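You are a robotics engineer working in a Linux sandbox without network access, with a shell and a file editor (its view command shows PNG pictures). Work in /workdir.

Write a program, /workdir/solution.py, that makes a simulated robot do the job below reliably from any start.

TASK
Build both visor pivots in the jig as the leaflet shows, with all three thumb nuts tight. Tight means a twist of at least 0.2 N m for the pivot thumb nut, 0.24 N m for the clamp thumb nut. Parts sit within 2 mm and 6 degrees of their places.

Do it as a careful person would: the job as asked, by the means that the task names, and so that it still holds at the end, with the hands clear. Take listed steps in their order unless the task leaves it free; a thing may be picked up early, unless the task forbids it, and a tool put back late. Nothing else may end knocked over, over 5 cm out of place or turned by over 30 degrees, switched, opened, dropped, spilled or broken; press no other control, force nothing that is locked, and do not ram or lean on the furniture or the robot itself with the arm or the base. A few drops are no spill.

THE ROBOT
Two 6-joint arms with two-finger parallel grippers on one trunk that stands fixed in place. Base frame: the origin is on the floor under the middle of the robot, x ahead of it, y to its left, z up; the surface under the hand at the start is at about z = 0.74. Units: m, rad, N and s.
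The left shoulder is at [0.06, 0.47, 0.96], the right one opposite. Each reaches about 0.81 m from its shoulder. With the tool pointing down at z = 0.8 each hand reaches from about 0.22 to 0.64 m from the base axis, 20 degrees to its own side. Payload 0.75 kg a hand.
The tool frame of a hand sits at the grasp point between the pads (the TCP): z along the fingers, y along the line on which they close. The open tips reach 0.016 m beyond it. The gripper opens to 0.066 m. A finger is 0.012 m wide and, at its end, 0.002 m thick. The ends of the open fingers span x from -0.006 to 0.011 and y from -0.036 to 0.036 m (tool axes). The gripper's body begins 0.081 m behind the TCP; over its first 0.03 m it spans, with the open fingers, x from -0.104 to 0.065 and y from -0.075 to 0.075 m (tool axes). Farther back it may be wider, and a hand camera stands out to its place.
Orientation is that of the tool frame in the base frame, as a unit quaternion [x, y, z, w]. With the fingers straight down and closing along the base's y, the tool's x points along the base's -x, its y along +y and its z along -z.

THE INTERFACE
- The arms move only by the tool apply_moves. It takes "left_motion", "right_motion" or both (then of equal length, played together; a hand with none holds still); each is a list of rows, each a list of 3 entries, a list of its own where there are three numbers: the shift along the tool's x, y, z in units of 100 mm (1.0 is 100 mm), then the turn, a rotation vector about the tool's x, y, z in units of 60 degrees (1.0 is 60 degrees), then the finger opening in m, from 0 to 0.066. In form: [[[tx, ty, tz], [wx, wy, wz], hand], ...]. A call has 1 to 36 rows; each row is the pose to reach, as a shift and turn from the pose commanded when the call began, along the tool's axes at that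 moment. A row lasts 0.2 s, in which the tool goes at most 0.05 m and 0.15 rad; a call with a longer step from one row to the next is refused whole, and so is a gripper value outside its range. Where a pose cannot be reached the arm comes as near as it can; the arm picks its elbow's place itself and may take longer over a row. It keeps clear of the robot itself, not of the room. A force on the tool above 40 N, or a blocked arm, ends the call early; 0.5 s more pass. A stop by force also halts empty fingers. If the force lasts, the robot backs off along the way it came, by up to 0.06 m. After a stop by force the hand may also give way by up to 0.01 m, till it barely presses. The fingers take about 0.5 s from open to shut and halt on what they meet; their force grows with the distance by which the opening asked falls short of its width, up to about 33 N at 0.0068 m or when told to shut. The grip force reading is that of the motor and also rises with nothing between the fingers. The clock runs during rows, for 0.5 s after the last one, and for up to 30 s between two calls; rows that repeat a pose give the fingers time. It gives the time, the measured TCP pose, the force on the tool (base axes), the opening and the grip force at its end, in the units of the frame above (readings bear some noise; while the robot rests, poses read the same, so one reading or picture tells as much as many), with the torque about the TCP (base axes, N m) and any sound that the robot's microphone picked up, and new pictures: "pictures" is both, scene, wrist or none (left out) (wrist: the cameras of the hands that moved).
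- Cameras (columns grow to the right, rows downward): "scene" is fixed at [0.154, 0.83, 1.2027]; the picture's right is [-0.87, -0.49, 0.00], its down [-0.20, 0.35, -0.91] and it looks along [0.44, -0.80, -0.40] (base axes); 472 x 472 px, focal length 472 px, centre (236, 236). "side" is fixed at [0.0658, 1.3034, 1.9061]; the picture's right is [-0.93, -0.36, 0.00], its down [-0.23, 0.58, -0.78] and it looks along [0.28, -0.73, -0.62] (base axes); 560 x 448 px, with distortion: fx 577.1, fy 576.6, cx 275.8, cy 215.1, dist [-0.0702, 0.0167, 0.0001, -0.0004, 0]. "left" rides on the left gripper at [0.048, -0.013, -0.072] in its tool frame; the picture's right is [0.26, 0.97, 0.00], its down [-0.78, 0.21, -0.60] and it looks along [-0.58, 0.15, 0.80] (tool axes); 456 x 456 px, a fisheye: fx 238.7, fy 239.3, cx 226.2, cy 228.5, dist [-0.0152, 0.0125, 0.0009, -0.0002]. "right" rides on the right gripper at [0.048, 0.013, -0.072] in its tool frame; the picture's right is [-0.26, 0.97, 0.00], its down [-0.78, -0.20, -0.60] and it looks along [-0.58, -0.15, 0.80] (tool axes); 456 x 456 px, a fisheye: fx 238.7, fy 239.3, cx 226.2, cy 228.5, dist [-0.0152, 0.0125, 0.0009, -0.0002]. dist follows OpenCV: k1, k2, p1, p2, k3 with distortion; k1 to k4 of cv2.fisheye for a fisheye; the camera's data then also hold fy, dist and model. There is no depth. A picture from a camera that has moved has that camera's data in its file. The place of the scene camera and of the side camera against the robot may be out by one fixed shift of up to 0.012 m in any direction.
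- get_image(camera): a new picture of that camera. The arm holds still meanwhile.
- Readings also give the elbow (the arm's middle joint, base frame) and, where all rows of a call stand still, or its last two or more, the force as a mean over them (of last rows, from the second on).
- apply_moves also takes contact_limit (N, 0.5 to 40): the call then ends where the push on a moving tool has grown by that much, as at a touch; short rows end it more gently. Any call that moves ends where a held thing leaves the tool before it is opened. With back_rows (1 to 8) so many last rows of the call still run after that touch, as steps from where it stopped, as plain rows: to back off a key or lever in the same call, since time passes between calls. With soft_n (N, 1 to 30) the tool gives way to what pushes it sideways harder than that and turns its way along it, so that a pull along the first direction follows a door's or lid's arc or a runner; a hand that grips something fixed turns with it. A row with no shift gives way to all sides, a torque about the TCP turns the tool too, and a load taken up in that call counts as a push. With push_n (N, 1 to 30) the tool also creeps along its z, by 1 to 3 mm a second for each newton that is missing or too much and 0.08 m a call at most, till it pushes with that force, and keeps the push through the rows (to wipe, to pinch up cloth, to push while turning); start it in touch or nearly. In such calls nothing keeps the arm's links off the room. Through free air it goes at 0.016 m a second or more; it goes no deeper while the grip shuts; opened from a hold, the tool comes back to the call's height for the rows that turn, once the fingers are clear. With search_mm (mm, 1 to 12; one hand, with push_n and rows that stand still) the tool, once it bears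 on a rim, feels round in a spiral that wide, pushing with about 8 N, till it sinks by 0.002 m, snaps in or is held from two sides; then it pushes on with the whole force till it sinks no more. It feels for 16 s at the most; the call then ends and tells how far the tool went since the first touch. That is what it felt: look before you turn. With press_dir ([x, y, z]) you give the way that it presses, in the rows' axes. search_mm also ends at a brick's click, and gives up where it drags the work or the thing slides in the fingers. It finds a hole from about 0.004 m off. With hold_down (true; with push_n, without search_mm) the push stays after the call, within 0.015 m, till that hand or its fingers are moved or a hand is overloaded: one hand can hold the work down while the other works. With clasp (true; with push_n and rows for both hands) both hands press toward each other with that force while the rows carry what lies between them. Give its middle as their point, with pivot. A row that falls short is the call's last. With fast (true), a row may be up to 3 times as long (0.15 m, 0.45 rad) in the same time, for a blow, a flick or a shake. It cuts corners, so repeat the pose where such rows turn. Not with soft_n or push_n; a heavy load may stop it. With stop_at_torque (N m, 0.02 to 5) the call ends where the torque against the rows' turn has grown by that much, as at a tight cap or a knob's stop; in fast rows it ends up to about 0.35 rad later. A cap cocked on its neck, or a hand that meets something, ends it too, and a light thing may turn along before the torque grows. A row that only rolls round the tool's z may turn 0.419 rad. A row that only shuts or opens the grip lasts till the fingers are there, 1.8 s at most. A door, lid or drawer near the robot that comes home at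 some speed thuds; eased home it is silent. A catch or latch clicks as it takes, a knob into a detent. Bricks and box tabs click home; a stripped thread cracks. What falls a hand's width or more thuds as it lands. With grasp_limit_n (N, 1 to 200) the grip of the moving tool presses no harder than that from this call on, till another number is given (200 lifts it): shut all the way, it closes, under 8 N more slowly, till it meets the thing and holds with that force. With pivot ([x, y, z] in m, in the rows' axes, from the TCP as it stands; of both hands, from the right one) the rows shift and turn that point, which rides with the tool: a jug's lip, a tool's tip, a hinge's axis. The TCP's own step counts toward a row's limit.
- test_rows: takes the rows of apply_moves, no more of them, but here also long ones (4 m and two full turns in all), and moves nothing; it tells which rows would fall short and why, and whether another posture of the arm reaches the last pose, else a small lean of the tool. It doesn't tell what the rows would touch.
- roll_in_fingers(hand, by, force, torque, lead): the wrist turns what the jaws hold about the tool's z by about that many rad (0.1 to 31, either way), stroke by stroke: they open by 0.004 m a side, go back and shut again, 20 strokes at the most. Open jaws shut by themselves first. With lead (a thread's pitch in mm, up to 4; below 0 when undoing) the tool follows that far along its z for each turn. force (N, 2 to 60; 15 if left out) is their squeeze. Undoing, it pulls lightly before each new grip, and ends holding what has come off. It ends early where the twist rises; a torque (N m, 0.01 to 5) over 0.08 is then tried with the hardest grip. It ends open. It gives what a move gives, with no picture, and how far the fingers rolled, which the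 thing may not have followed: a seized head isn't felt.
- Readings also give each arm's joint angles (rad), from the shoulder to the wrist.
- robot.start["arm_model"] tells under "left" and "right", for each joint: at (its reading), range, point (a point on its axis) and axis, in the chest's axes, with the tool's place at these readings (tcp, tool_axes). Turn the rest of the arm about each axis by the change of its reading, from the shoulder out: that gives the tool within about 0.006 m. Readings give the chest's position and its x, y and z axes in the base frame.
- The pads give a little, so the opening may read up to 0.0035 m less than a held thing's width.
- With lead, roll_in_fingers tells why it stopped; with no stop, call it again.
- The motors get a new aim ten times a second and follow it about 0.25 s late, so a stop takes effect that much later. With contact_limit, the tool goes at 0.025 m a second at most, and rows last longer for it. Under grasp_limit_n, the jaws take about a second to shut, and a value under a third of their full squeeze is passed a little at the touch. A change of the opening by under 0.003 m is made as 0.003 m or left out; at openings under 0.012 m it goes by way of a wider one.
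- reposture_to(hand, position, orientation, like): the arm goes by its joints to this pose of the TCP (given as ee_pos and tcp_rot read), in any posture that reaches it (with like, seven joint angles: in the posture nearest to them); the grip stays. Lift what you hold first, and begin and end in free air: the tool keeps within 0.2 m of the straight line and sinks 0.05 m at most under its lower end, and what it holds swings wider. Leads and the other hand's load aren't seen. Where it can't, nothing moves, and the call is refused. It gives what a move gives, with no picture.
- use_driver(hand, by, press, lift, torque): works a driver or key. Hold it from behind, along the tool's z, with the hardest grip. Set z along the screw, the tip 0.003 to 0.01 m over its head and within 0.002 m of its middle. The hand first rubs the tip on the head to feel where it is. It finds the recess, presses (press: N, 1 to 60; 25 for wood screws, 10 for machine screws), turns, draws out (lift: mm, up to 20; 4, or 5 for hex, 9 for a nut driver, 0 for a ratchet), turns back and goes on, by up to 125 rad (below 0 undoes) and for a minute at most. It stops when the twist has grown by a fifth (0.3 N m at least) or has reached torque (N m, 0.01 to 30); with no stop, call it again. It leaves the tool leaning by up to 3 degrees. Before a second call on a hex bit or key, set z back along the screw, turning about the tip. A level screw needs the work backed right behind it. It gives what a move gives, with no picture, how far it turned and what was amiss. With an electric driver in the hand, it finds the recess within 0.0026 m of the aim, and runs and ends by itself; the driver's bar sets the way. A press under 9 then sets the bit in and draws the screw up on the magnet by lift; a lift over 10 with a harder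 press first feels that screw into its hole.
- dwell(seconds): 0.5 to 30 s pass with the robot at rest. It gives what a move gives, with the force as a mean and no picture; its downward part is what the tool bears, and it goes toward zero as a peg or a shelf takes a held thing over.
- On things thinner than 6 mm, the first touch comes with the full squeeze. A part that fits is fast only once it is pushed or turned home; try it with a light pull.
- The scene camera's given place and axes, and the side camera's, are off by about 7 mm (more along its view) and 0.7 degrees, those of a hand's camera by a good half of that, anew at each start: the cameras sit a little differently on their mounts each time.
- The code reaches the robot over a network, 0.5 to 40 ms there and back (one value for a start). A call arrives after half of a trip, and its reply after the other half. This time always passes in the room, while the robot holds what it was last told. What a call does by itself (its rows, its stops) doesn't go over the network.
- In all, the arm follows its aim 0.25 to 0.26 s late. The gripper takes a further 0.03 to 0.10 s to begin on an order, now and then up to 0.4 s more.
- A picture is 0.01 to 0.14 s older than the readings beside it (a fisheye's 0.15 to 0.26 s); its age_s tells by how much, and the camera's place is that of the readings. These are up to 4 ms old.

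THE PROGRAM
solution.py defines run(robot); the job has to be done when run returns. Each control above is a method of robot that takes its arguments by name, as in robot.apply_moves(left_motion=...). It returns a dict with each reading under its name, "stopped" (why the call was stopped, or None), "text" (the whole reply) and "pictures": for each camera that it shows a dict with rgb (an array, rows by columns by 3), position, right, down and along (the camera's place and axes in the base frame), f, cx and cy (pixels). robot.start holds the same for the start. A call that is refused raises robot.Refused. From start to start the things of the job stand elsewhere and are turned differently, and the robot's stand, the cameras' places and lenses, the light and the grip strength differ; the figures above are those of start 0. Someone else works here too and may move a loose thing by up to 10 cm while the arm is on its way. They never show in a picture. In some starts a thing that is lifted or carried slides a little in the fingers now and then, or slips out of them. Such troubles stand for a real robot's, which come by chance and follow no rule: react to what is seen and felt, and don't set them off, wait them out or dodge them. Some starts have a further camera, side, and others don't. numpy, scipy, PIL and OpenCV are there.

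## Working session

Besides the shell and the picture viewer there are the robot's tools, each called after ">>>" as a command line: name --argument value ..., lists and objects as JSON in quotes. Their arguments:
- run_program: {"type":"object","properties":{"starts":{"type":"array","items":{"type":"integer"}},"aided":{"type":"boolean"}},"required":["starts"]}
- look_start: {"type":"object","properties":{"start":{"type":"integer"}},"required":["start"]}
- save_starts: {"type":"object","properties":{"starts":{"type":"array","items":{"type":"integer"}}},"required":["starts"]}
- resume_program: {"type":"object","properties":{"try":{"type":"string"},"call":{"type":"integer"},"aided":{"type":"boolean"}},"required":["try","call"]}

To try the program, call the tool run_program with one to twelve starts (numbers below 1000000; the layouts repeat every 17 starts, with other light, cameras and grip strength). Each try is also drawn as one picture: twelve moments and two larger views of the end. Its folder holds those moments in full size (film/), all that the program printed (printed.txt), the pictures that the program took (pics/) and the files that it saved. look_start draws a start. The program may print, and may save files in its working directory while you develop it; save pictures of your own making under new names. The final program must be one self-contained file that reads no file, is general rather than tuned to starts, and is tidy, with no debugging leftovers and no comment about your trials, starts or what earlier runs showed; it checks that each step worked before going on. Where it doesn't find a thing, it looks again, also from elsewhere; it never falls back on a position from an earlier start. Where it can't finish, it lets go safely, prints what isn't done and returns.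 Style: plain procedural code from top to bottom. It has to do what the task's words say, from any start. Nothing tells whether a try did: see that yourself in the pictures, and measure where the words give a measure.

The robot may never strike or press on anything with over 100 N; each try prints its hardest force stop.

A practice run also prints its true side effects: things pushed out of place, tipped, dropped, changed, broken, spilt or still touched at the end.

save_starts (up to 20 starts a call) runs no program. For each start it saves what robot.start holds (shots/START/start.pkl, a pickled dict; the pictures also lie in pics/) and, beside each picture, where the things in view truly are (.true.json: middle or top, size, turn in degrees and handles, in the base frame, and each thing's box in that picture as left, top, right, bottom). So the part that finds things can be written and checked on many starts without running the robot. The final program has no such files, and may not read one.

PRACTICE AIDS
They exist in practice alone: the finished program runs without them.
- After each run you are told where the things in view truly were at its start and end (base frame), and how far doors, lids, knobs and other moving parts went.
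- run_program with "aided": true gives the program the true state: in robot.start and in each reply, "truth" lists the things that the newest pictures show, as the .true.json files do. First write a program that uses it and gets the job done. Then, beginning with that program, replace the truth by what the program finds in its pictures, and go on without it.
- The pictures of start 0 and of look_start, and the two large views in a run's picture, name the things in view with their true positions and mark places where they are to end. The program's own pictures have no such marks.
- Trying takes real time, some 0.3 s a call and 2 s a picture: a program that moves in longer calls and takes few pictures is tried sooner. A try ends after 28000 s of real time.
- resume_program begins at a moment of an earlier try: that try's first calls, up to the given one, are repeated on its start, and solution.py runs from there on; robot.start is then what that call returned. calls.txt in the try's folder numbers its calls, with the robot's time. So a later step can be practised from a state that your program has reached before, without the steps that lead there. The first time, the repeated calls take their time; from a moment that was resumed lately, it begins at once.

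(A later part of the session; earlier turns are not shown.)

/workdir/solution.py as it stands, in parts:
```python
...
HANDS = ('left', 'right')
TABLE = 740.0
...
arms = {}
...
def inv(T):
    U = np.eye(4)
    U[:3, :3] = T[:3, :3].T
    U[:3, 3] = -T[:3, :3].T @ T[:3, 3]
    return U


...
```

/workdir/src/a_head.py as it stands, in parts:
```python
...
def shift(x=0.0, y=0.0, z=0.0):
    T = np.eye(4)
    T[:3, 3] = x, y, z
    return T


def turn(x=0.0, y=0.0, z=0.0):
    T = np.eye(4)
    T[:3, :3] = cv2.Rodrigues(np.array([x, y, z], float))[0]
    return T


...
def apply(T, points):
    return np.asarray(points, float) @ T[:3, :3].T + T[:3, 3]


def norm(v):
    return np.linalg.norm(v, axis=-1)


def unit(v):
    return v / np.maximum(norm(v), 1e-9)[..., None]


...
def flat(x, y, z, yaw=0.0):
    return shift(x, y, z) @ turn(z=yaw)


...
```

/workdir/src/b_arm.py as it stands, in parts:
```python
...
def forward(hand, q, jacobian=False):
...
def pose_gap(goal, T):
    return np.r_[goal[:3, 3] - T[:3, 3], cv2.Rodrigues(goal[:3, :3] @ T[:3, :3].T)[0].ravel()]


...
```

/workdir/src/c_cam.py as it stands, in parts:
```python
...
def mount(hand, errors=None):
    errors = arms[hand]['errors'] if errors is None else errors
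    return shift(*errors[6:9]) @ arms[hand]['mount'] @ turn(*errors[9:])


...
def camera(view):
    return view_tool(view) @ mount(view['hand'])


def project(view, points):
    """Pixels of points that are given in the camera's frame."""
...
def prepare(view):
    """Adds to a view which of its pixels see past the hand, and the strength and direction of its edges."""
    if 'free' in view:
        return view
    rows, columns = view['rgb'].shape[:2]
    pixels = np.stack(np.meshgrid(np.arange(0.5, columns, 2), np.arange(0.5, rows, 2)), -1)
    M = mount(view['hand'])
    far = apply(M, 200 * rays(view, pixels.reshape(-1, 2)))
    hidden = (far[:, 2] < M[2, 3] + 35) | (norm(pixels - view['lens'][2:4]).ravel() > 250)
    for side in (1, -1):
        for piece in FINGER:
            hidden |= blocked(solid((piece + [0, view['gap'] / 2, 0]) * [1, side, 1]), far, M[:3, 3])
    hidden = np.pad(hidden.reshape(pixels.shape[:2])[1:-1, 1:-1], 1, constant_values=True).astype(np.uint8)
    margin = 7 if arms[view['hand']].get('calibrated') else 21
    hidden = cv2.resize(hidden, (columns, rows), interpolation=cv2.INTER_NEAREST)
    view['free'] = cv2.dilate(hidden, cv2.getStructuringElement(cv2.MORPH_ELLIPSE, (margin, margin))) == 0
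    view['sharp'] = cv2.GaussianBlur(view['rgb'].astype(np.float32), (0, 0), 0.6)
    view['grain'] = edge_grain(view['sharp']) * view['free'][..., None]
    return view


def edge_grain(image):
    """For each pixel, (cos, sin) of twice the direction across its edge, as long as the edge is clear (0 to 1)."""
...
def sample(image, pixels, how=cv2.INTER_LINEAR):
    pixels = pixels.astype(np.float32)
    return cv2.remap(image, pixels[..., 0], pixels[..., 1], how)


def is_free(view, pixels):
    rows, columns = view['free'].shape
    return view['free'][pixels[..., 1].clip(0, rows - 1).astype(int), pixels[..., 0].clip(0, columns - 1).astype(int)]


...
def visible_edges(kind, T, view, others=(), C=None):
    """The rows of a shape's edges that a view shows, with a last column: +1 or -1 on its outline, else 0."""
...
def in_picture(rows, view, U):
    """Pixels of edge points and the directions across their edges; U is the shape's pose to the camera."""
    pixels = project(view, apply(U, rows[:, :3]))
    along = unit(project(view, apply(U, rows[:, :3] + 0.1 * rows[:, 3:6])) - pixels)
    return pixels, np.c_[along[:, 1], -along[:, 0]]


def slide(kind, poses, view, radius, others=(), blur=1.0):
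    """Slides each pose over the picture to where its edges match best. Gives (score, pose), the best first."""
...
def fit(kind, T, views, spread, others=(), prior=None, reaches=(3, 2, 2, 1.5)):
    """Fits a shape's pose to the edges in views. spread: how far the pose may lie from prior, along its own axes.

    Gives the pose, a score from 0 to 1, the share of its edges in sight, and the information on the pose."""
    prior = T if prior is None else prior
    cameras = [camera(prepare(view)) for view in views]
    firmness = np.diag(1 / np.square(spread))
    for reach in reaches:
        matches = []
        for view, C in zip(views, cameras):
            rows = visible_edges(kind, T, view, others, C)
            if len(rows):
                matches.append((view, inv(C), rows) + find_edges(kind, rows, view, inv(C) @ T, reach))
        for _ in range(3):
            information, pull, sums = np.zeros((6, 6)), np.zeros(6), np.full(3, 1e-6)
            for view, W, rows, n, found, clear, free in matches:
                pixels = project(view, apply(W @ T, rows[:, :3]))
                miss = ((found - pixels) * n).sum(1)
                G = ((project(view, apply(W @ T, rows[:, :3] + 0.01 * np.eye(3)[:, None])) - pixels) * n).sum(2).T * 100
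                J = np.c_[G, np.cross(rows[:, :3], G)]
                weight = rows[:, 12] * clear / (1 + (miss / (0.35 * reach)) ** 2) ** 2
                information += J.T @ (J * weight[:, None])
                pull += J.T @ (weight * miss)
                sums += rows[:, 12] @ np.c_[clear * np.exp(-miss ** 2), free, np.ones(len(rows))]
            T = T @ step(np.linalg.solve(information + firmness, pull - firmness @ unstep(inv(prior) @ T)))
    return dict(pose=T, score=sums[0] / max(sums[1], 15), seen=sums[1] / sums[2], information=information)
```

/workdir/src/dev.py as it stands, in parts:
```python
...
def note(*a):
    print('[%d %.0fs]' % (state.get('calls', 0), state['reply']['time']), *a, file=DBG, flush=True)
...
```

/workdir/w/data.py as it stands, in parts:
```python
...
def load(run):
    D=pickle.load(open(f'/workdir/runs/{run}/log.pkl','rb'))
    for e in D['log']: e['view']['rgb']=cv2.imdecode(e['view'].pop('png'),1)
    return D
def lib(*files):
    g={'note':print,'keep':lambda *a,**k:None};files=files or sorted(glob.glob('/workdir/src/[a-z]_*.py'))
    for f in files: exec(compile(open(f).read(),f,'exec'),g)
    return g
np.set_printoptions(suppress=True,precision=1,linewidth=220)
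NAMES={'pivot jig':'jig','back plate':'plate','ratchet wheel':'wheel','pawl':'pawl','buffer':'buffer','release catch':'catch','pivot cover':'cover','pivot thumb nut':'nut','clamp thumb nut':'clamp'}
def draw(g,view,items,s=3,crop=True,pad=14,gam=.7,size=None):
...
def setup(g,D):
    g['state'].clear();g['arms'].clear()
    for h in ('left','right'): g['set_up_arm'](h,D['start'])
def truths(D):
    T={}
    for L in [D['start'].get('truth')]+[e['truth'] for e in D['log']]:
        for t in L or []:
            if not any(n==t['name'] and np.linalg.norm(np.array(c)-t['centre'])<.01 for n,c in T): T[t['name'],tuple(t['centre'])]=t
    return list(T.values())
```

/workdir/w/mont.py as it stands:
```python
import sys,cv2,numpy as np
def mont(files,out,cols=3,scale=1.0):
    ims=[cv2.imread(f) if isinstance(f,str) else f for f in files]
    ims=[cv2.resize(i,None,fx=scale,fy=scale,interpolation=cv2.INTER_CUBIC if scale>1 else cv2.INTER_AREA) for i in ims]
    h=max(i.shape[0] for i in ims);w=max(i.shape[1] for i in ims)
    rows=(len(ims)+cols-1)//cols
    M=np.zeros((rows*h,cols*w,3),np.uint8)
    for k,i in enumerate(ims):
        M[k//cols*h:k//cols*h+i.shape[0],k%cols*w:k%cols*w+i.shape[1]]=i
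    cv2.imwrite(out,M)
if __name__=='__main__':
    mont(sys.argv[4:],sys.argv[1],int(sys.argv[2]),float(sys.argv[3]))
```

View /workdir/w/a.png

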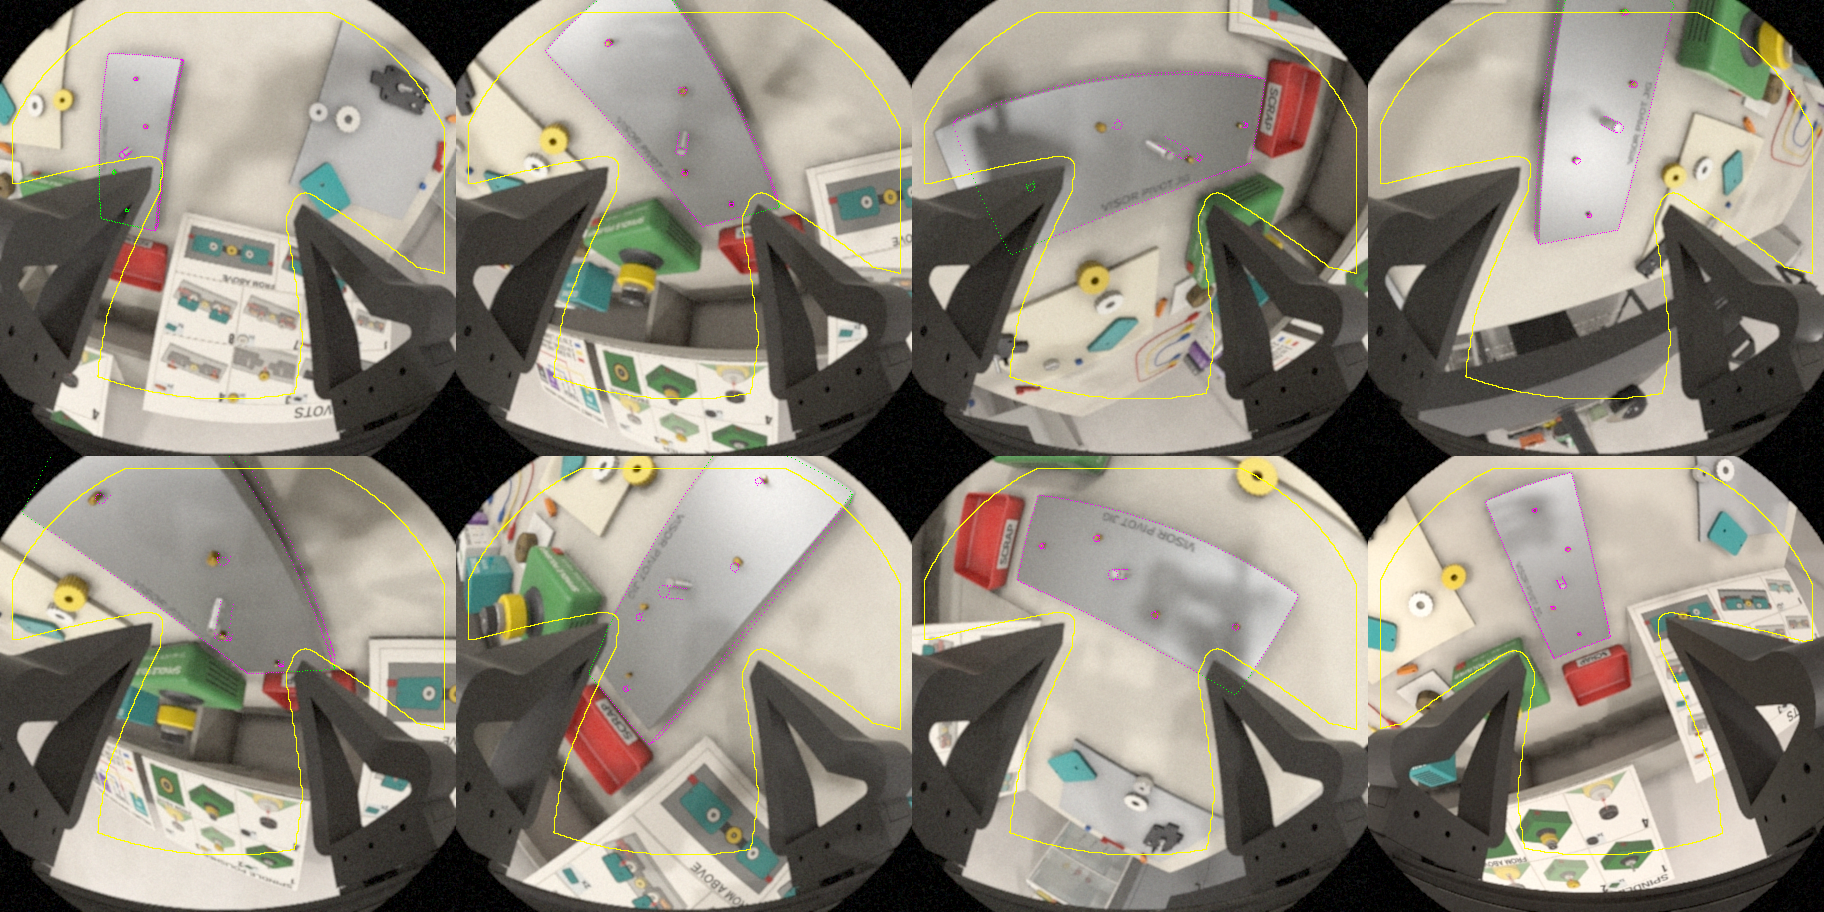

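```bash
cd /workdir; cat > src/d_find.py <<'E'


# ---------------------------------------------------------------- the table from above

def from_above(view, xs, ys, z):
    """A view redrawn on the level z (rows along x, columns along y), and how well each cell is seen (0 to 1)."""
    C = camera(prepare(view))
    points = np.stack(list(np.meshgrid(xs, ys, indexing='ij')) + [np.full((len(xs), len(ys)), z)], -1)
    pixels = project(view, apply(inv(C), points))
    steep = (C[2, 3] - z) / norm(points - C[:3, 3])
    seen = cv2.erode(is_free(view, pixels).astype(np.uint8), np.ones((5, 5))) * ((steep - 0.45) / 0.35).clip(0, 1)
    return sample(view['sharp'], pixels), seen.astype(np.float32)


def outline_match(kind, grain, cell, yaw=0.0):
    """How well the edges of a shape's top match a grain image from above, for each place of its origin."""
    rows = SHAPES[kind]['edges']
    rows = rows[(rows[:, 11] > 0.5) & (abs(rows[:, 2] - SHAPES[kind]['height']) < 0.1)]
    places, along = (apply(turn(z=yaw), rows[:, k:k + 3]) for k in (0, 3))
    half = int(abs(places[:, :2]).max() / cell) + 2
    kernel = np.zeros((2 * half + 1, 2 * half + 1, 2), np.float32)
    wanted = np.c_[along[:, 0] ** 2 - along[:, 1] ** 2, -2 * along[:, 0] * along[:, 1]]
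    np.add.at(kernel, tuple(np.round(places[:, :2] / cell + half).astype(int).T), wanted * rows[:, 12:13])
    return sum(cv2.filter2D(grain[..., k], -1, kernel[..., k], borderType=cv2.BORDER_CONSTANT)
               for k in (0, 1)) / rows[:, 12].sum()


def find_fixtures(views):
    """Rough poses of the jig and of the two boards to either side of it."""
    xs, ys, cell = np.arange(200, 740, 2.5), np.arange(-560, 700, 2.5), 2.5
    grain, weight = 0, 0.3
    for view in views:
        image, seen = from_above(view, xs, ys, TABLE + 10)
        grain, weight = grain + edge_grain(image) * seen[..., None], weight + seen[..., None]
    grain = cv2.GaussianBlur((grain / weight).astype(np.float32), (0, 0), 1.5)

    def best(kind, yaws, allowed):
        scores = np.array([outline_match(kind, grain, cell, yaw) for yaw in yaws]) * allowed
        k, i, j = np.unravel_index(scores.argmax(), scores.shape)
        return flat(xs[i], ys[j], TABLE, yaws[k])

    band = ((xs > 320) & (xs < 600))[:, None]
    left = best('board', np.radians([-4, -2, 0, 2, 4]), band & (ys > 170))
    middle = left[1, 3] - 305
    right = best('board', np.radians([-4, -2, 0, 2, 4]),
                 (abs(xs - left[0, 3]) < 40)[:, None] & (abs(ys - middle + 305) < 40))
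    jig = best('jig', np.radians(np.arange(0, 180, 3)), band & (abs(ys - middle) < 150))
    return dict(jig=jig, left=left, right=right)


# ---------------------------------------------------------------- calibration

def sighting(name, view, result):
    """A fitted pose as a measurement between camera and thing, weighted with the arm's own scatter."""
    U = inv(result['pose']) @ camera(view)
    carry = np.block([[U[:3, :3], np.cross(U[:3, 3], U[:3, :3].T).T], [np.zeros((3, 3)), U[:3, :3]]])
    scatter = carry @ np.diag([0.35] * 3 + [0.0015] * 3) ** 2 @ carry.T
    firmness = result['information'] @ np.linalg.inv(np.eye(6) + scatter @ result['information'])
    values, vectors = np.linalg.eigh((firmness + firmness.T) / 2)
    return dict(name=name, hand=view['hand'], q=view['q'], U=U, weight=(vectors * np.sqrt(values.clip(0))).T)


def adjust(sightings, things):
    """Finds the errors of both arms, and the poses of things that lie flat, that explain all sightings."""
    names = list(things)
    usual = np.tile([0.04] * 6 + [3.0] * 3 + [0.006] * 3, 2)

    def placed(x):
        return {name: things[name] @ flat(d[0], d[1], 0, d[2]) for name, d in zip(names, x[24:].reshape(-1, 3))}

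    def misses(x, poses, s):
        errors = x[12 * HANDS.index(s['hand']):][:12]
        C = forward(s['hand'], s['q'] + errors[:6]) @ mount(s['hand'], errors)
        return s['weight'] @ pose_gap(s['U'] @ inv(C) @ poses[s['name']], np.eye(4))

    x = np.r_[arms['left']['errors'], arms['right']['errors'], np.zeros(3 * len(names))]
    scale = np.r_[usual, [50, 50, 0.2] * len(names)]
    for tolerance in (30, 8, 4, 3):
        trials = [x + 1e-4 * d for d in np.diag(scale)]
        poses, moved = placed(x), [placed(t) for t in trials]
        H, g = np.eye(len(x)), x / scale
        for s in sightings:
            used = np.r_[12 * HANDS.index(s['hand']) + np.arange(12), 24 + 3 * names.index(s['name']) + np.arange(3)]
            r = misses(x, poses, s)
            J = np.transpose([misses(trials[k], moved[k], s) - r for k in used]) / 1e-4
            s['miss'] = norm(r)
            trust = 1 / (1 + (s['miss'] / tolerance) ** 2)
            H[np.ix_(used, used)] += trust * J.T @ J
            g[used] += trust * J.T @ r
        x = x - scale * np.linalg.solve(H, g)
    arms['left']['errors'], arms['right']['errors'] = x[:12], x[12:24]
    things.update(placed(x))


def sight(name, kind, T, view, radius):
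    """Looks for a large thing in one view, up to radius pixels from where it is expected."""
    rows = visible_edges(kind, T, prepare(view))
    if is_free(view, in_picture(rows, view, inv(camera(view)) @ T)[0]).mean() < 0.45 \
            or norm(camera(view)[:3, 3] - T[:3, 3]) > 340:
        return []
    starts = [T]
    if radius:
        starts = [T @ turn(z=a) for a in np.array([-1, 0, 1]) * radius / 600]
        T = slide(kind, starts, view, radius, blur=1 + radius / 18)[0][1]
        starts = [T @ shift(x, 0, z) for x in (-radius / 3, 0, radius / 3) for z in (-radius / 4, 0, radius / 4)]
        starts = [pose for _, pose in slide(kind, starts, view, 6, blur=2)[:4]]
    results = [fit(kind, start, [view], [12, 12, 12, 0.05, 0.05, 0.05], reaches=(5, 3, 2, 1.5)[0 if radius else 1:])
               for start in starts]
    result = max(results, key=lambda r: r['score'])
    return [dict(sighting(name, view, result), score=result['score'])] if result['score'] > 0.3 else []


def calibrate(views, things):
    """Learns the arms' and cameras' errors from views of the jig and the boards, and corrects their poses."""
    for radius in (36, 10, 0):
        sightings = [s for view in views for name, T in things.items()
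                     for s in sight(name, 'jig' if name == 'jig' else 'board', T, view, radius)]
        adjust(sightings, things)
    note('calibration', len(sightings), np.array([s['miss'] for s in sightings]))  #D
    for hand in HANDS:
        arms[hand]['calibrated'] = True
        note(hand, arms[hand]['errors'] * np.repeat([1e3, 1e3, 1, 1e3], 3))  #D
    return sightings
E
cat > w/t_cal.py <<'E'
import sys,time;sys.path.insert(0,'w')
from data import *
g=lib();g['note']=lambda *a:None
for r in sys.argv[1:]:
    D=load(r[5:]);setup(g,D);TT=truths(D)
    jig=[t for t in TT if t['name']=='pivot jig'][0];J=g['flat'](*np.array(jig['centre'][:2])*1e3,740,np.radians(jig['yaw']))
    t0=time.time();th=g['find_fixtures']([e['view'] for e in D['log'] if e['tag'] in('survey','high')]);t1=time.time()
    f=lambda T:np.r_[T[:2,3],np.degrees(g['yaw_of'](T))]
    def err(T): d=f(T)-f(J);d[2]=(d[2]+90)%180-90;return d
    e0=err(th['jig'])
    S=g['calibrate']([e['view'] for e in D['log'] if e['tag'] in('survey','high','jig')],th)
    m=np.array([s['miss'] for s in S])
    print(r[5:],'jig',e0,err(th['jig']),'L',f(th['left']),'R',f(th['right']),'n',len(S),sum(s['name']!='jig' for s in S),'miss',np.median(m).round(1),(m>5).sum(),'t %.1f %.1f'%(t1-t0,time.time()-t1))
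    print('      ',*[g['arms'][h]['errors']*np.repeat([1e3,1e3,1,1e3],3) for h in ('left','right')])
    pickle.dump(({h:g['arms'][h]['errors'] for h in ('left','right')},th),open(r+'/cal.pkl','wb'))
E
export OMP_NUM_THREADS=1 OPENBLAS_NUM_THREADS=1; (python w/t_cal.py runs/007* runs/008_start{19,20,21,22,24} > w/o1.txt 2>&1 & python w/t_cal.py runs/008_start{25,26,27,29,30,31,32} > w/o2.txt 2>&1; wait); cat w/o1.txt w/o2.txt
```

```text
007_start0 jig [-5. -3.  0.] [3.1 5.7 0.3] L [506.4 305.8   1.7] R [ 497.9 -300.3    0.6] n 21 6 miss 3.3 6 t 2.0 5.0
       [ 18.   10.3  -4.3 -75.2 -10.9 -14.1   6.5  -6.4  -5.1  -3.   -1.9   0.1] [ 24.8  11.9 -17.2 -35.7 -29.6  25.8   0.8  -3.4  -5.5  -1.3   1.6   2.8]
007_start1 jig [-3.5  5.5  1. ] [-1.8  1.8  0.7] L [442.2 257.9  -1.5] R [ 435.2 -351.9   -0.1] n 21 7 miss 3.7 4 t 1.7 4.8
       [-15.5   2.2  -1.8  22.9  31.1  47.8  -4.2  -0.3  -3.3   5.7   1.7   0.3] [ 23.7  13.3 -22.  -54.2  23.   43.7   2.    1.3  -5.8   2.3  -0.7   0.5]
008_start19 jig [-13.5 -12.    0. ] [2.1 5.7 0.2] L [366.  460.7   0.6] R [ 439.2 -145.     1.5] n 20 6 miss 4.4 7 t 1.9 4.4
       [  8.4   8.5  -6.9 -53.2   9.5  15.9  -1.5   3.2   0.8  -2.6   0.1  -1.1] [  9.6   4.   -4.8  -5.3 -31.3 -20.7 -10.5   0.1   3.1   5.1   7.4   4.2]
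008_start20 jig [-6.  0.  0.] [ 1.2 -0.5  0.6] L [419.4 339.6   2. ] R [ 445.6 -256.5   -0.1] n 22 7 miss 2.5 4 t 1.9 5.0
       [-13.5   4.   -6.9  37.9  10.7 -17.8   1.4   0.1  -1.9   2.2   3.    2.6] [ 19.4  10.9 -14.1 -52.2  -2.5 -10.1  -0.1  -1.4  -6.4   3.4   6.3   4.8]
008_start21 jig [ 10.5 -12.5   1. ] [9.2 2.1 0.3] L [507.7 312.7  -1.9] R [ 513.6 -285.7    7.2] n 22 6 miss 2.8 5 t 1.9 5.3
       [-24.4   4.5  -0.7  54.1 -35.7 -13.7   6.8   0.8  -4.6  -3.5  -0.8  -0.8] [-15.2  10.4 -12.1  43.1 -36.1  -5.2   3.9  -0.5   1.1   4.1  -1.   -0.5]
008_start22 jig [-3.5  7.  -3. ] [ 5.5 -2.  -0.4] L [370.5 240.7   0.6] R [ 370.8 -358.     0.3] n 21 5 miss 3.5 3 t 1.9 5.2
       [-36.2   9.6 -15.3  86.9   0.5  -4.   -4.4  -0.6   2.4  -2.6   2.2   2.2] [  9.   19.2 -23.  -54.7  11.4 -24.1   1.7   4.8  -7.9   2.5   0.6  -1.3]
008_start24 jig [ -4.  -11.5   4. ] [-6.1  4.1  0.5] L [496.9 384.1   0.2] R [ 477.3 -251.4    0.1] n 21 4 miss 3.2 5 t 1.9 5.2
       [ 15.2  -5.5  17.4 -62.1  16.4  15.1  -3.    7.    0.8   1.2  -0.3  -2.1] [  0.7   1.7   0.6  23.9   3.6 -64.3  -6.2  -4.4   3.9   3.3  -1.   -1.9]
008_start25 jig [ 7.5 -5.  -3. ] [ 3.1 -0.2 -0. ] L [487.4 275.   -0.3] R [ 472.9 -307.6   -0.2] n 23 6 miss 3.5 4 t 2.1 5.6
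       [ -8.3   7.1 -11.9  16.4   4.4  25.    2.1   1.4  -2.8  -1.    6.7   3.9] [ -7.4  10.  -14.9  13.9   9.6 -44.5   0.9   0.2  -2.1   2.1   0.4  -1. ]
008_start26 jig [  7.5 -10.5   0. ] [-0.9  5.   1. ] L [433.4 411.3   0.8] R [ 444.  -198.3    0.7] n 21 5 miss 3.3 3 t 1.8 4.9
       [-14.7   2.4  -1.9  -7.3  42.4 -26.   -1.4  -0.3   0.6   7.5   1.3   1.9] [  2.   12.1 -10.6  23.8 -28.2 -11.5   4.9  -4.1  -5.4   6.    4.    4. ]
008_start27 jig [-27.5   8.5   1. ] [-7.6  0.7  0.5] L [424.4 453.7   0.6] R [ 436.9 -152.6   -0.2] n 24 9 miss 3.5 6 t 1.9 5.7
       [-25.7  -1.   -4.2  52.4 -11.9  -2.4  10.3   1.2   1.2   1.9   2.4   1. ] [ 32.7   6.2   1.5 -67.8  -2.1  78.   -6.2  -1.2   4.8  -3.2  -0.6   1.7]
008_start29 jig [-0.5 12.  -1. ] [-3.7 -3.7 -0.8] L [444.  248.3  -0.6] R [ 406.4 -368.1   -2.4] n 23 7 miss 3.6 5 t 1.9 5.3
       [ 24.3  21.1 -27.7 -32.7  -0.6 -59.2   4.6  -4.1  -4.5   3.7   6.5   7.2] [-15.3  11.6 -10.1   6.1  49.1  25.1  -1.4   0.7  -1.   -5.7  -4.8  -3.1]
008_start30 jig [-2.5 -6.5  1. ] [-3.6  4.7 -0.2] L [440.8 409.6   0.2] R [ 430.9 -224.2   -5.3] n 21 5 miss 3.5 5 t 2.0 5.1
       [  3.9  11.3  -6.  -31.   31.3 -29.2   0.8   6.3  -2.1   5.9   6.9   4.4] [ 17.5  12.1 -22.1 -18.1   5.3  28.6  -1.6   1.5   0.7   2.4   5.4   4.4]
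008_start31 jig [4.5 3.  1. ] [3.3 0.8 0.5] L [442.2 454.6   0.2] R [ 420.  -157.2   -0.9] n 26 8 miss 3.8 6 t 1.9 5.8
       [-15.3  11.3 -13.5  32.4   3.3 -35.    1.8   1.5  -7.9  -3.7  -2.8  -1.6] [  9.4   9.4 -12.  -25.4  -9.9 -57.9  -1.7  -1.1   4.7  -4.5   8.7   5. ]
008_start32 jig [-9.   0.5 -2. ] [ 4.6 -0.6 -0.5] L [400.2 375.9   1. ] R [ 368.7 -231.6   -0.1] n 22 5 miss 3.5 6 t 1.9 5.2
       [ 15.8  15.5 -20.1 -50.1  -2.7  50.3  -0.   -5.6  -3.4  -2.1  -5.9  -4.4] [-17.    2.8  -6.5  33.1   5.2  35.7  -4.2   1.7   0.8  -2.   -0.9  -0.3]
```

```bash
cd /workdir; cat > w/t_b.py <<'E'
import sys,time;sys.path.insert(0,'w')
from data import *
g=lib();g['note']=lambda *a:None;ims=[]
for r in sys.argv[1:]:
    D=load(r);setup(g,D);er,th=pickle.load(open(f'runs/{r}/cal.pkl','rb'))
    for h in er:g['arms'][h].update(errors=er[h],calibrated=True)
    xs,ys=np.arange(200,760,1.5),np.arange(-600,720,1.5);A=0;W=1e-6
    for e in D['log']:
        if e['tag'] in('survey','high'):
            im,s=g['from_above'](e['view'],xs,ys,748);s=s**4;A=A+im*s[...,None];W=W+s[...,None]
    im=(A/W).clip(0,255).astype(np.uint8)[...,::-1].copy()
    for n,T in th.items():
        P=g['apply'](T,g['SHAPES']['jig' if n=='jig' else 'board']['corners'][:4]);cv2.polylines(im,[np.c_[(P[:,1]-ys[0])/1.5,(P[:,0]-xs[0])/1.5].round().astype(np.int32)],True,(0,0,255),1)
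    ims.append(im[::-1,::-1])
    print(r,[(t['name'],t['centre'],t['size'],t['yaw']) for t in truths(D) if 'board' in t['name']])
mont(ims,'w/a.png',2)
E
export OMP_NUM_THREADS=1 OPENBLAS_NUM_THREADS=1; python w/t_b.py 008_start19 008_start21 008_start22 008_start30 008_start20 008_start29
```

```text
008_start19 [('cream parts board', [0.45, -0.151, 0.744], [0.24, 0.25, 0.008], -89.0), ('grey parts board', [0.44, 0.455, 0.744], [0.24, 0.25, 0.008], -90.0)]
008_start21 []
008_start22 [('cream parts board', [0.44, -0.355, 0.744], [0.24, 0.25, 0.008], -90.0), ('grey parts board', [0.423, 0.245, 0.744], [0.24, 0.25, 0.008], -89.0)]
008_start30 []
008_start20 [('grey parts board', [0.42, 0.34, 0.744], [0.24, 0.25, 0.008], -88.0), ('cream parts board', [0.443, -0.256, 0.744], [0.24, 0.25, 0.008], -90.0)]
008_start29 []
```

View /workdir/w/a.png

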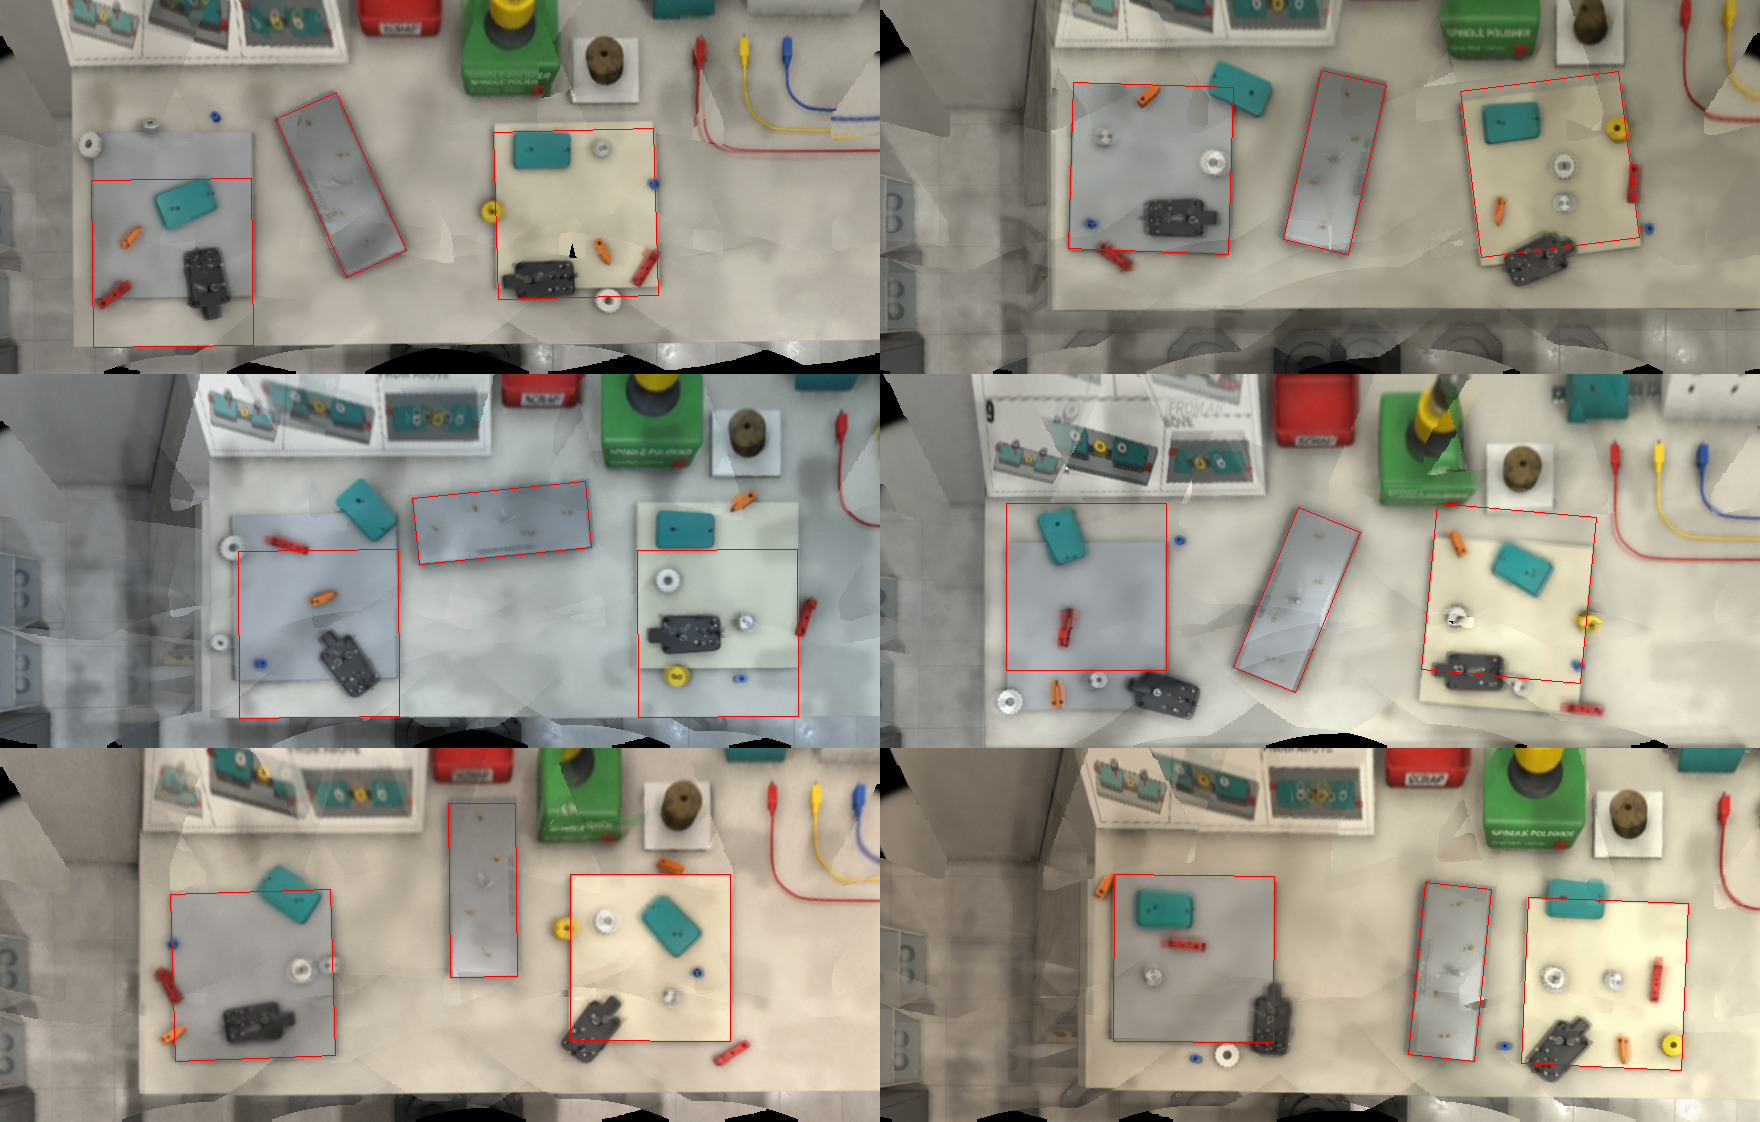

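```bash
cd /workdir; cat > w/t_fing.py <<'E'
import sys,time;sys.path.insert(0,'w')
from data import *
from scipy.optimize import least_squares
g=lib();G=type('G',(),g);cams=[]
for r in sorted(glob.glob('runs/00[78]_*')):
    D=load(r[5:]);setup(g,D)
    for h in ('left','right'):
        V=[e['view'] for e in D['log'] if e['view']['hand']==h];im=np.mean([v['rgb'] for v in V],0).astype(np.float32)
        cams.append(dict(im=cv2.GaussianBlur(im.mean(2),(0,0),.5),view=V[0],M=g['arms'][h]['mount'],r=r,h=h,gap=np.mean([v['gap'] for v in V])))
pickle.dump(cams,open('w/fing.pkl','wb'))
E
export OMP_NUM_THREADS=1 OPENBLAS_NUM_THREADS=1; python w/t_fing.py; cat > w/t_fing2.py <<'E'
import sys,time;sys.path.insert(0,'w')
from data import *
from scipy.optimize import least_squares
g=lib();G=type('G',(),g);cams=pickle.load(open('w/fing.pkl','rb'))
# lines: outer edge (A'->C), tip (A->B), back edge (B->D)
par=np.array([8.5,1.,15.5, 13.3,13.5, 0.,-1.5, -9.8,2.3, 15.5])
def lines(p):
    return [(np.array([p[0],p[1],p[2]]),np.array([p[3],p[4],-10])),(np.array([p[0],p[5],p[2]]),np.array([p[6],p[5],p[9]])),(np.array([p[6],p[5],p[9]]),np.array([p[7],p[8],-10]))]
def pts(p,gap):
    P=[];T=[]
    for s in (1,-1):
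        for (a,b),n in zip(lines(p),(14,6,14)):
            t=np.linspace(.15,.85 if n==6 else 1,n)[:,None];P.append((a+(b-a)*t+[0,gap/2,0])*[1,s,1]);T.append(np.tile(G.unit(b-a)*[1,s,1],(n,1)))
    return np.vstack(P),np.vstack(T)
def pix(c,d,P): return G.project(c['view'],G.apply(G.inv(G.shift(*d[:3])@c['M']@G.turn(*d[3:])),P))
def meas(c,d,p,reach):
    P,T=pts(p,c['gap']);u=pix(c,d,P);a=G.unit(pix(c,d,P+.1*T)-u);n=np.c_[a[:,1],-a[:,0]];s=np.arange(-reach-1,reach+1,.1)
    pr=G.sample(c['im'],u[:,None]+s[:,None]*n[:,None],cv2.INTER_CUBIC);gr=abs(pr[:,10:]-pr[:,:-10]);gr=cv2.GaussianBlur(gr,(0,0),sigmaX=3,sigmaY=.01);return n,u+n*s[5:-5][gr.argmax(1)][:,None]
Dd=np.zeros((len(cams),6));sig=np.array([2.5]*3+[.005]*3)
for it,reach in enumerate((14,8,4,2,2)):
    Ms=[meas(c,d,par,reach) for c,d in zip(cams,Dd)]
    def rc(d,i,p): return np.r_[((pix(cams[i],d,pts(p,cams[i]['gap'])[0])-Ms[i][1])*Ms[i][0]).sum(1),d/sig*.5]
    if it<2:
        for i in range(len(cams)): Dd[i]=least_squares(rc,Dd[i],args=(i,par),loss='soft_l1',x_scale=sig).x
    else:
        p0=par.copy()
        f=lambda x:np.concatenate([rc(x[10+6*i:16+6*i],i,x[:10]) for i in range(len(cams))]+[(x[:10]-p0)*.1])
        S=np.zeros((74*len(cams)+10,10+6*len(cams)));S[:,:10]=1
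        for i in range(len(cams)):S[74*i:74*i+74,10+6*i:16+6*i]=1
        s=least_squares(f,np.r_[par,Dd.ravel()],jac_sparsity=S,loss='soft_l1',f_scale=.3,x_scale=np.r_[np.ones(10),np.tile(sig,len(cams))],max_nfev=25);par=s.x[:10];Dd=s.x[10:].reshape(-1,6)
        print(par.round(2).tolist(),np.median(abs(s.fun)))
R=s.fun[:-10].reshape(len(cams),74)[:,:68];np.set_printoptions(precision=2);print(R[::2].mean(0),R.std(0).mean());np.set_printoptions(precision=1)
print(Dd.mean(0)*[1,1,1,1e3,1e3,1e3],Dd.std(0)*[1,1,1,1e3,1e3,1e3])
for c,d in zip(cams,Dd): print(c['r'][9:],c['h'],d*[1,1,1,1e3,1e3,1e3],pickle.load(open(c['r']+'/cal.pkl','rb'))[0][c['h']][6:9],c['M'][:3,3])
E
python w/t_fing2.py
```

```text
[9.51, 1.2, 13.95, 14.51, 11.06, -0.62, -0.11, -8.29, 1.52, 14.13] 0.10427955462410299
[10.17, 0.66, 12.6, 14.87, 10.01, -1.14, 0.71, -6.98, 0.87, 12.81] 0.10313519860087486
[11.09, -0.39, 10.32, 15.36, 7.85, -1.97, 1.83, -5.03, -0.2, 10.55] 0.10603892652459512
[-0.03  0.24  0.11 -0.08  0.16  0.24 -0.05  0.06 -0.1  -0.07 -0.08 -0.06 -0.07  0.09  0.13  0.1   0.04 -0.15  0.17 -0.12 -0.2   0.15  0.03  0.09 -0.09  0.25  0.23  0.09 -0.06 -0.08 -0.05 -0.09 -0.04  0.19  0.12  0.27
  0.01 -0.13 -0.11  0.14  0.17 -0.07 -0.17  0.    0.23 -0.2   0.07  0.02 -0.03 -0.13  0.2  -0.22 -0.29 -0.24  0.2   0.22  0.22 -0.   -0.12 -0.02  0.1   0.14 -0.07 -0.01 -0.02 -0.02  0.06 -0.  ] 0.40783234211991043
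[-0.3 -0.1  0.8  0.4  0.8 -0.3] [ 3.3  3.   5.9  3.3  5.9 12.9]
start0 left [  1.5  -5.5  -0.5   8.3  23.9 -44.7] [ 6.5 -6.4 -5.1] [ 48.5 -13.  -72.2]
start0 right [ 0.5 -3.8 -4.3 -0.9 -0.9 -1.7] [ 0.8 -3.4 -5.5] [ 48.8  13.6 -71.9]
start1 left [-3.5  1.  -2.   2.8  1.7 -7. ] [-4.2 -0.3 -3.3] [ 48.2 -12.6 -72.5]
start1 right [ 2.3  0.2 -5.4  0.8 -0.2  1.7] [ 2.   1.3 -5.8] [ 47.7  12.9 -72.1]
start19 left [-1.2  3.8  1.5 -3.7 -1.1 -0.6] [-1.5  3.2  0.8] [ 48.2 -12.3 -72.5]
start19 right [-4.8 -0.5 26.1 -6.9 -0.6 40.9] [-10.5   0.1   3.1] [ 49.8  12.9 -70.9]
start20 left [ 1.4  0.5 -0.6  0.2  3.6 -5.8] [ 1.4  0.1 -1.9] [ 48.8 -12.8 -72.3]
start20 right [-0.1 -1.2 -3.7 -0.6  0.3  3.8] [-0.1 -1.4 -6.4] [ 48.6  13.7 -71.9]
start21 left [ 6.5  0.7 -1.3 -0.7 -0.2  1.4] [ 6.8  0.8 -4.6] [ 48.3 -12.5 -72.5]
start21 right [ 3.3 -1.5  3.5  4.2  0.9 -5.4] [ 3.9 -0.5  1.1] [ 47.2  12.3 -72. ]
start22 left [-4.4  0.9  2.7 -2.4 -1.  -5. ] [-4.4 -0.6  2.4] [ 48.6 -12.8 -72.4]
start22 right [ 1.1  3.8 -7.3  1.6  1.3  2.8] [ 1.7  4.8 -7.9] [ 47.8  13.5 -72.3]
start24 left [-3.1  7.   1.  -0.7  1.7 -6.8] [-3.   7.   0.8] [ 48.5 -12.7 -72.6]
start24 right [-5.8 -5.   5.4  0.6 -1.1  7.7] [-6.2 -4.4  3.9] [ 47.8  13.4 -71.9]
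start25 left [ 1.3  2.4 -1.6 -1.4  0.6  4.9] [ 2.1  1.4 -2.8] [ 48.1 -12.6 -72.6]
start25 right [ 0.3 -0.8 -1.2  1.7 -0.9  1.9] [ 0.9  0.2 -2.1] [ 47.3  12.  -72. ]
start26 left [-1.  -0.4  1.1  3.4  1.  -1.3] [-1.4 -0.3  0.6] [ 48.6 -12.4 -72.9]
start26 right [ 4.1 -4.4 -1.   5.3  0.2  3.7] [ 4.9 -4.1 -5.4] [ 47.8  13.4 -72.2]
start27 left [  1.6   1.4   4.5   8.2 -18.5  18.2] [10.3  1.2  1.2] [ 44.3 -11.9 -67.2]
start27 right [-6.5 -2.   6.2 -2.4  0.5  5.1] [-6.2 -1.2  4.8] [ 48.8  13.2 -71.9]
start29 left [ 6.7 -1.5 -2.1  1.   1.   0.2] [ 4.6 -4.1 -4.5] [ 48.3 -12.4 -73. ]
start29 right [-2.  -1.   0.6 -2.2 -0.5 -6.3] [-1.4  0.7 -1. ] [ 47.4  13.1 -72.2]
start30 left [ 2.1  6.   0.7 -0.1  2.1  0.8] [ 0.8  6.3 -2.1] [ 48.6 -12.9 -72.9]
start30 right [-2.3  0.5  2.1  1.9  1.4  6.2] [-1.6  1.5  0.7] [ 48.6  13.5 -72.3]
start31 left [ 1.4  1.8 -5.4 -1.3  0.9 -7.5] [ 1.8  1.5 -7.9] [ 48.7 -13.2 -73.1]
start31 right [-2.1 -1.2  5.  -1.   4.4  2.3] [-1.7 -1.1  4.7] [ 48.7  13.2 -72.3]
start32 left [ -1.1  -5.5  -3.8   0.8  -2.  -11.1] [-0.  -5.6 -3.4] [ 48.  -12.7 -72.8]
start32 right [-3.7  0.9  1.4 -4.4  2.8 -5.5] [-4.2  1.7  0.8] [ 48.3  12.4 -72. ]
```

```bash
cd /workdir; export OMP_NUM_THREADS=1 OPENBLAS_NUM_THREADS=1; sed -i "s/^g=lib();G=type('G',(),g);cams=pickle.load(open('w\/fing.pkl','rb'))/g=lib();G=type('G',(),g);cams=[c for c in pickle.load(open('w\/fing.pkl','rb')) if (c['r'][9:],c['h']) not in (('start0','left'),('start19','right'),('start27','left'),('start29','left'))]/; s/(x\[:10\]-p0)\*.1/(x[:10]-p0)*np.array([.1]*5+[300]+[.1]*4)/; /^for c,d in zip(cams,Dd): print/d" w/t_fing2.py; cat >> w/t_fing2.py <<'E'
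B=np.array([pickle.load(open(c['r']+'/cal.pkl','rb'))[0][c['h']][6:9] for c in cams]);print('BA-finger',np.median(B-Dd[:,:3],0),(B-Dd[:,:3]).std(0))
E
python w/t_fing2.py | grep -v '^  '; python - <<'E'
import json,glob,numpy as np
for f in sorted(glob.glob('/workdir/runs/008_start27/pics/*left.json'))[:3]: print(f,{k:v for k,v in json.load(open(f)).items() if k in('position','along','age_s')})
import pickle
D=pickle.load(open('/workdir/runs/008_start27/log.pkl','rb'));print(D['start']['left_ee_pos'],D['start']['left_tcp_rot'])
import sys;sys.path.insert(0,'/workdir/w')
from data import *
g=lib();D=load('008_start27');setup(g,D)
for e in D['log'][:3]:
    p=json.load(open('/workdir/runs/008_start27/pics/%03d_left.json'%e['call']));print((g['inv'](g['forward']('left',e['view']['q']))@g['picture_pose'](p))[:3,3])
E
```

```text
[8.83, 2.76, 15.82, 14.24, 13.25, -0.0, -0.73, -9.92, 2.5, 16.0] 0.09247950028569069
[8.97, 2.41, 15.79, 14.31, 13.1, -0.0, -0.69, -9.83, 2.48, 15.95] 0.09484270691500712
[8.99, 2.49, 15.76, 14.32, 13.16, -0.0, -0.66, -9.79, 2.47, 15.91] 0.09783375187965601
[ 0.06  0.02  0.03  0.    0.03 -0.09 -0.   -0.    0.01  0.03 -0.04  0.03  0.02 -0.03  0.02  0.01  0.03 -0.03 -0.05 -0.02  0.02 -0.02 -0.03  0.03 -0.01  0.05  0.01  0.03  0.04  0.03 -0.01 -0.04  0.   -0.03  0.07  0.03
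[-0.1  0.2 -0.1  0.1  0.8 -0.9] [3.3 3.  3.7 2.7 1.9 4.6]
BA-finger [-0.2  0.1 -1.3] [0.6 0.6 1.1]
/workdir/runs/008_start27/pics/000_left.json {'position': [0.3766, 0.2864, 1.1061], 'along': [0.5694, 0.1561, -0.8072], 'age_s': 0.202}
/workdir/runs/008_start27/pics/004_left.json {'position': [0.2876, 0.5165, 0.9676], 'along': [0.5829, 0.1577, -0.7971], 'age_s': 0.195}
/workdir/runs/008_start27/pics/006_left.json {'position': [0.4533, 0.5153, 0.9645], 'along': [0.572, 0.1546, -0.8055], 'age_s': 0.193}
[0.4202, 0.2985, 1.0385] [0.001, 1.0, 0.002, -0.005]
[ 44.3 -12.  -67.2]Traceback (most recent call last):
  File "<stdin>", line 9, in <module>
FileNotFoundError: [Errno 2] No such file or directory: '/workdir/runs/008_start27/pics/005_left.json'
```

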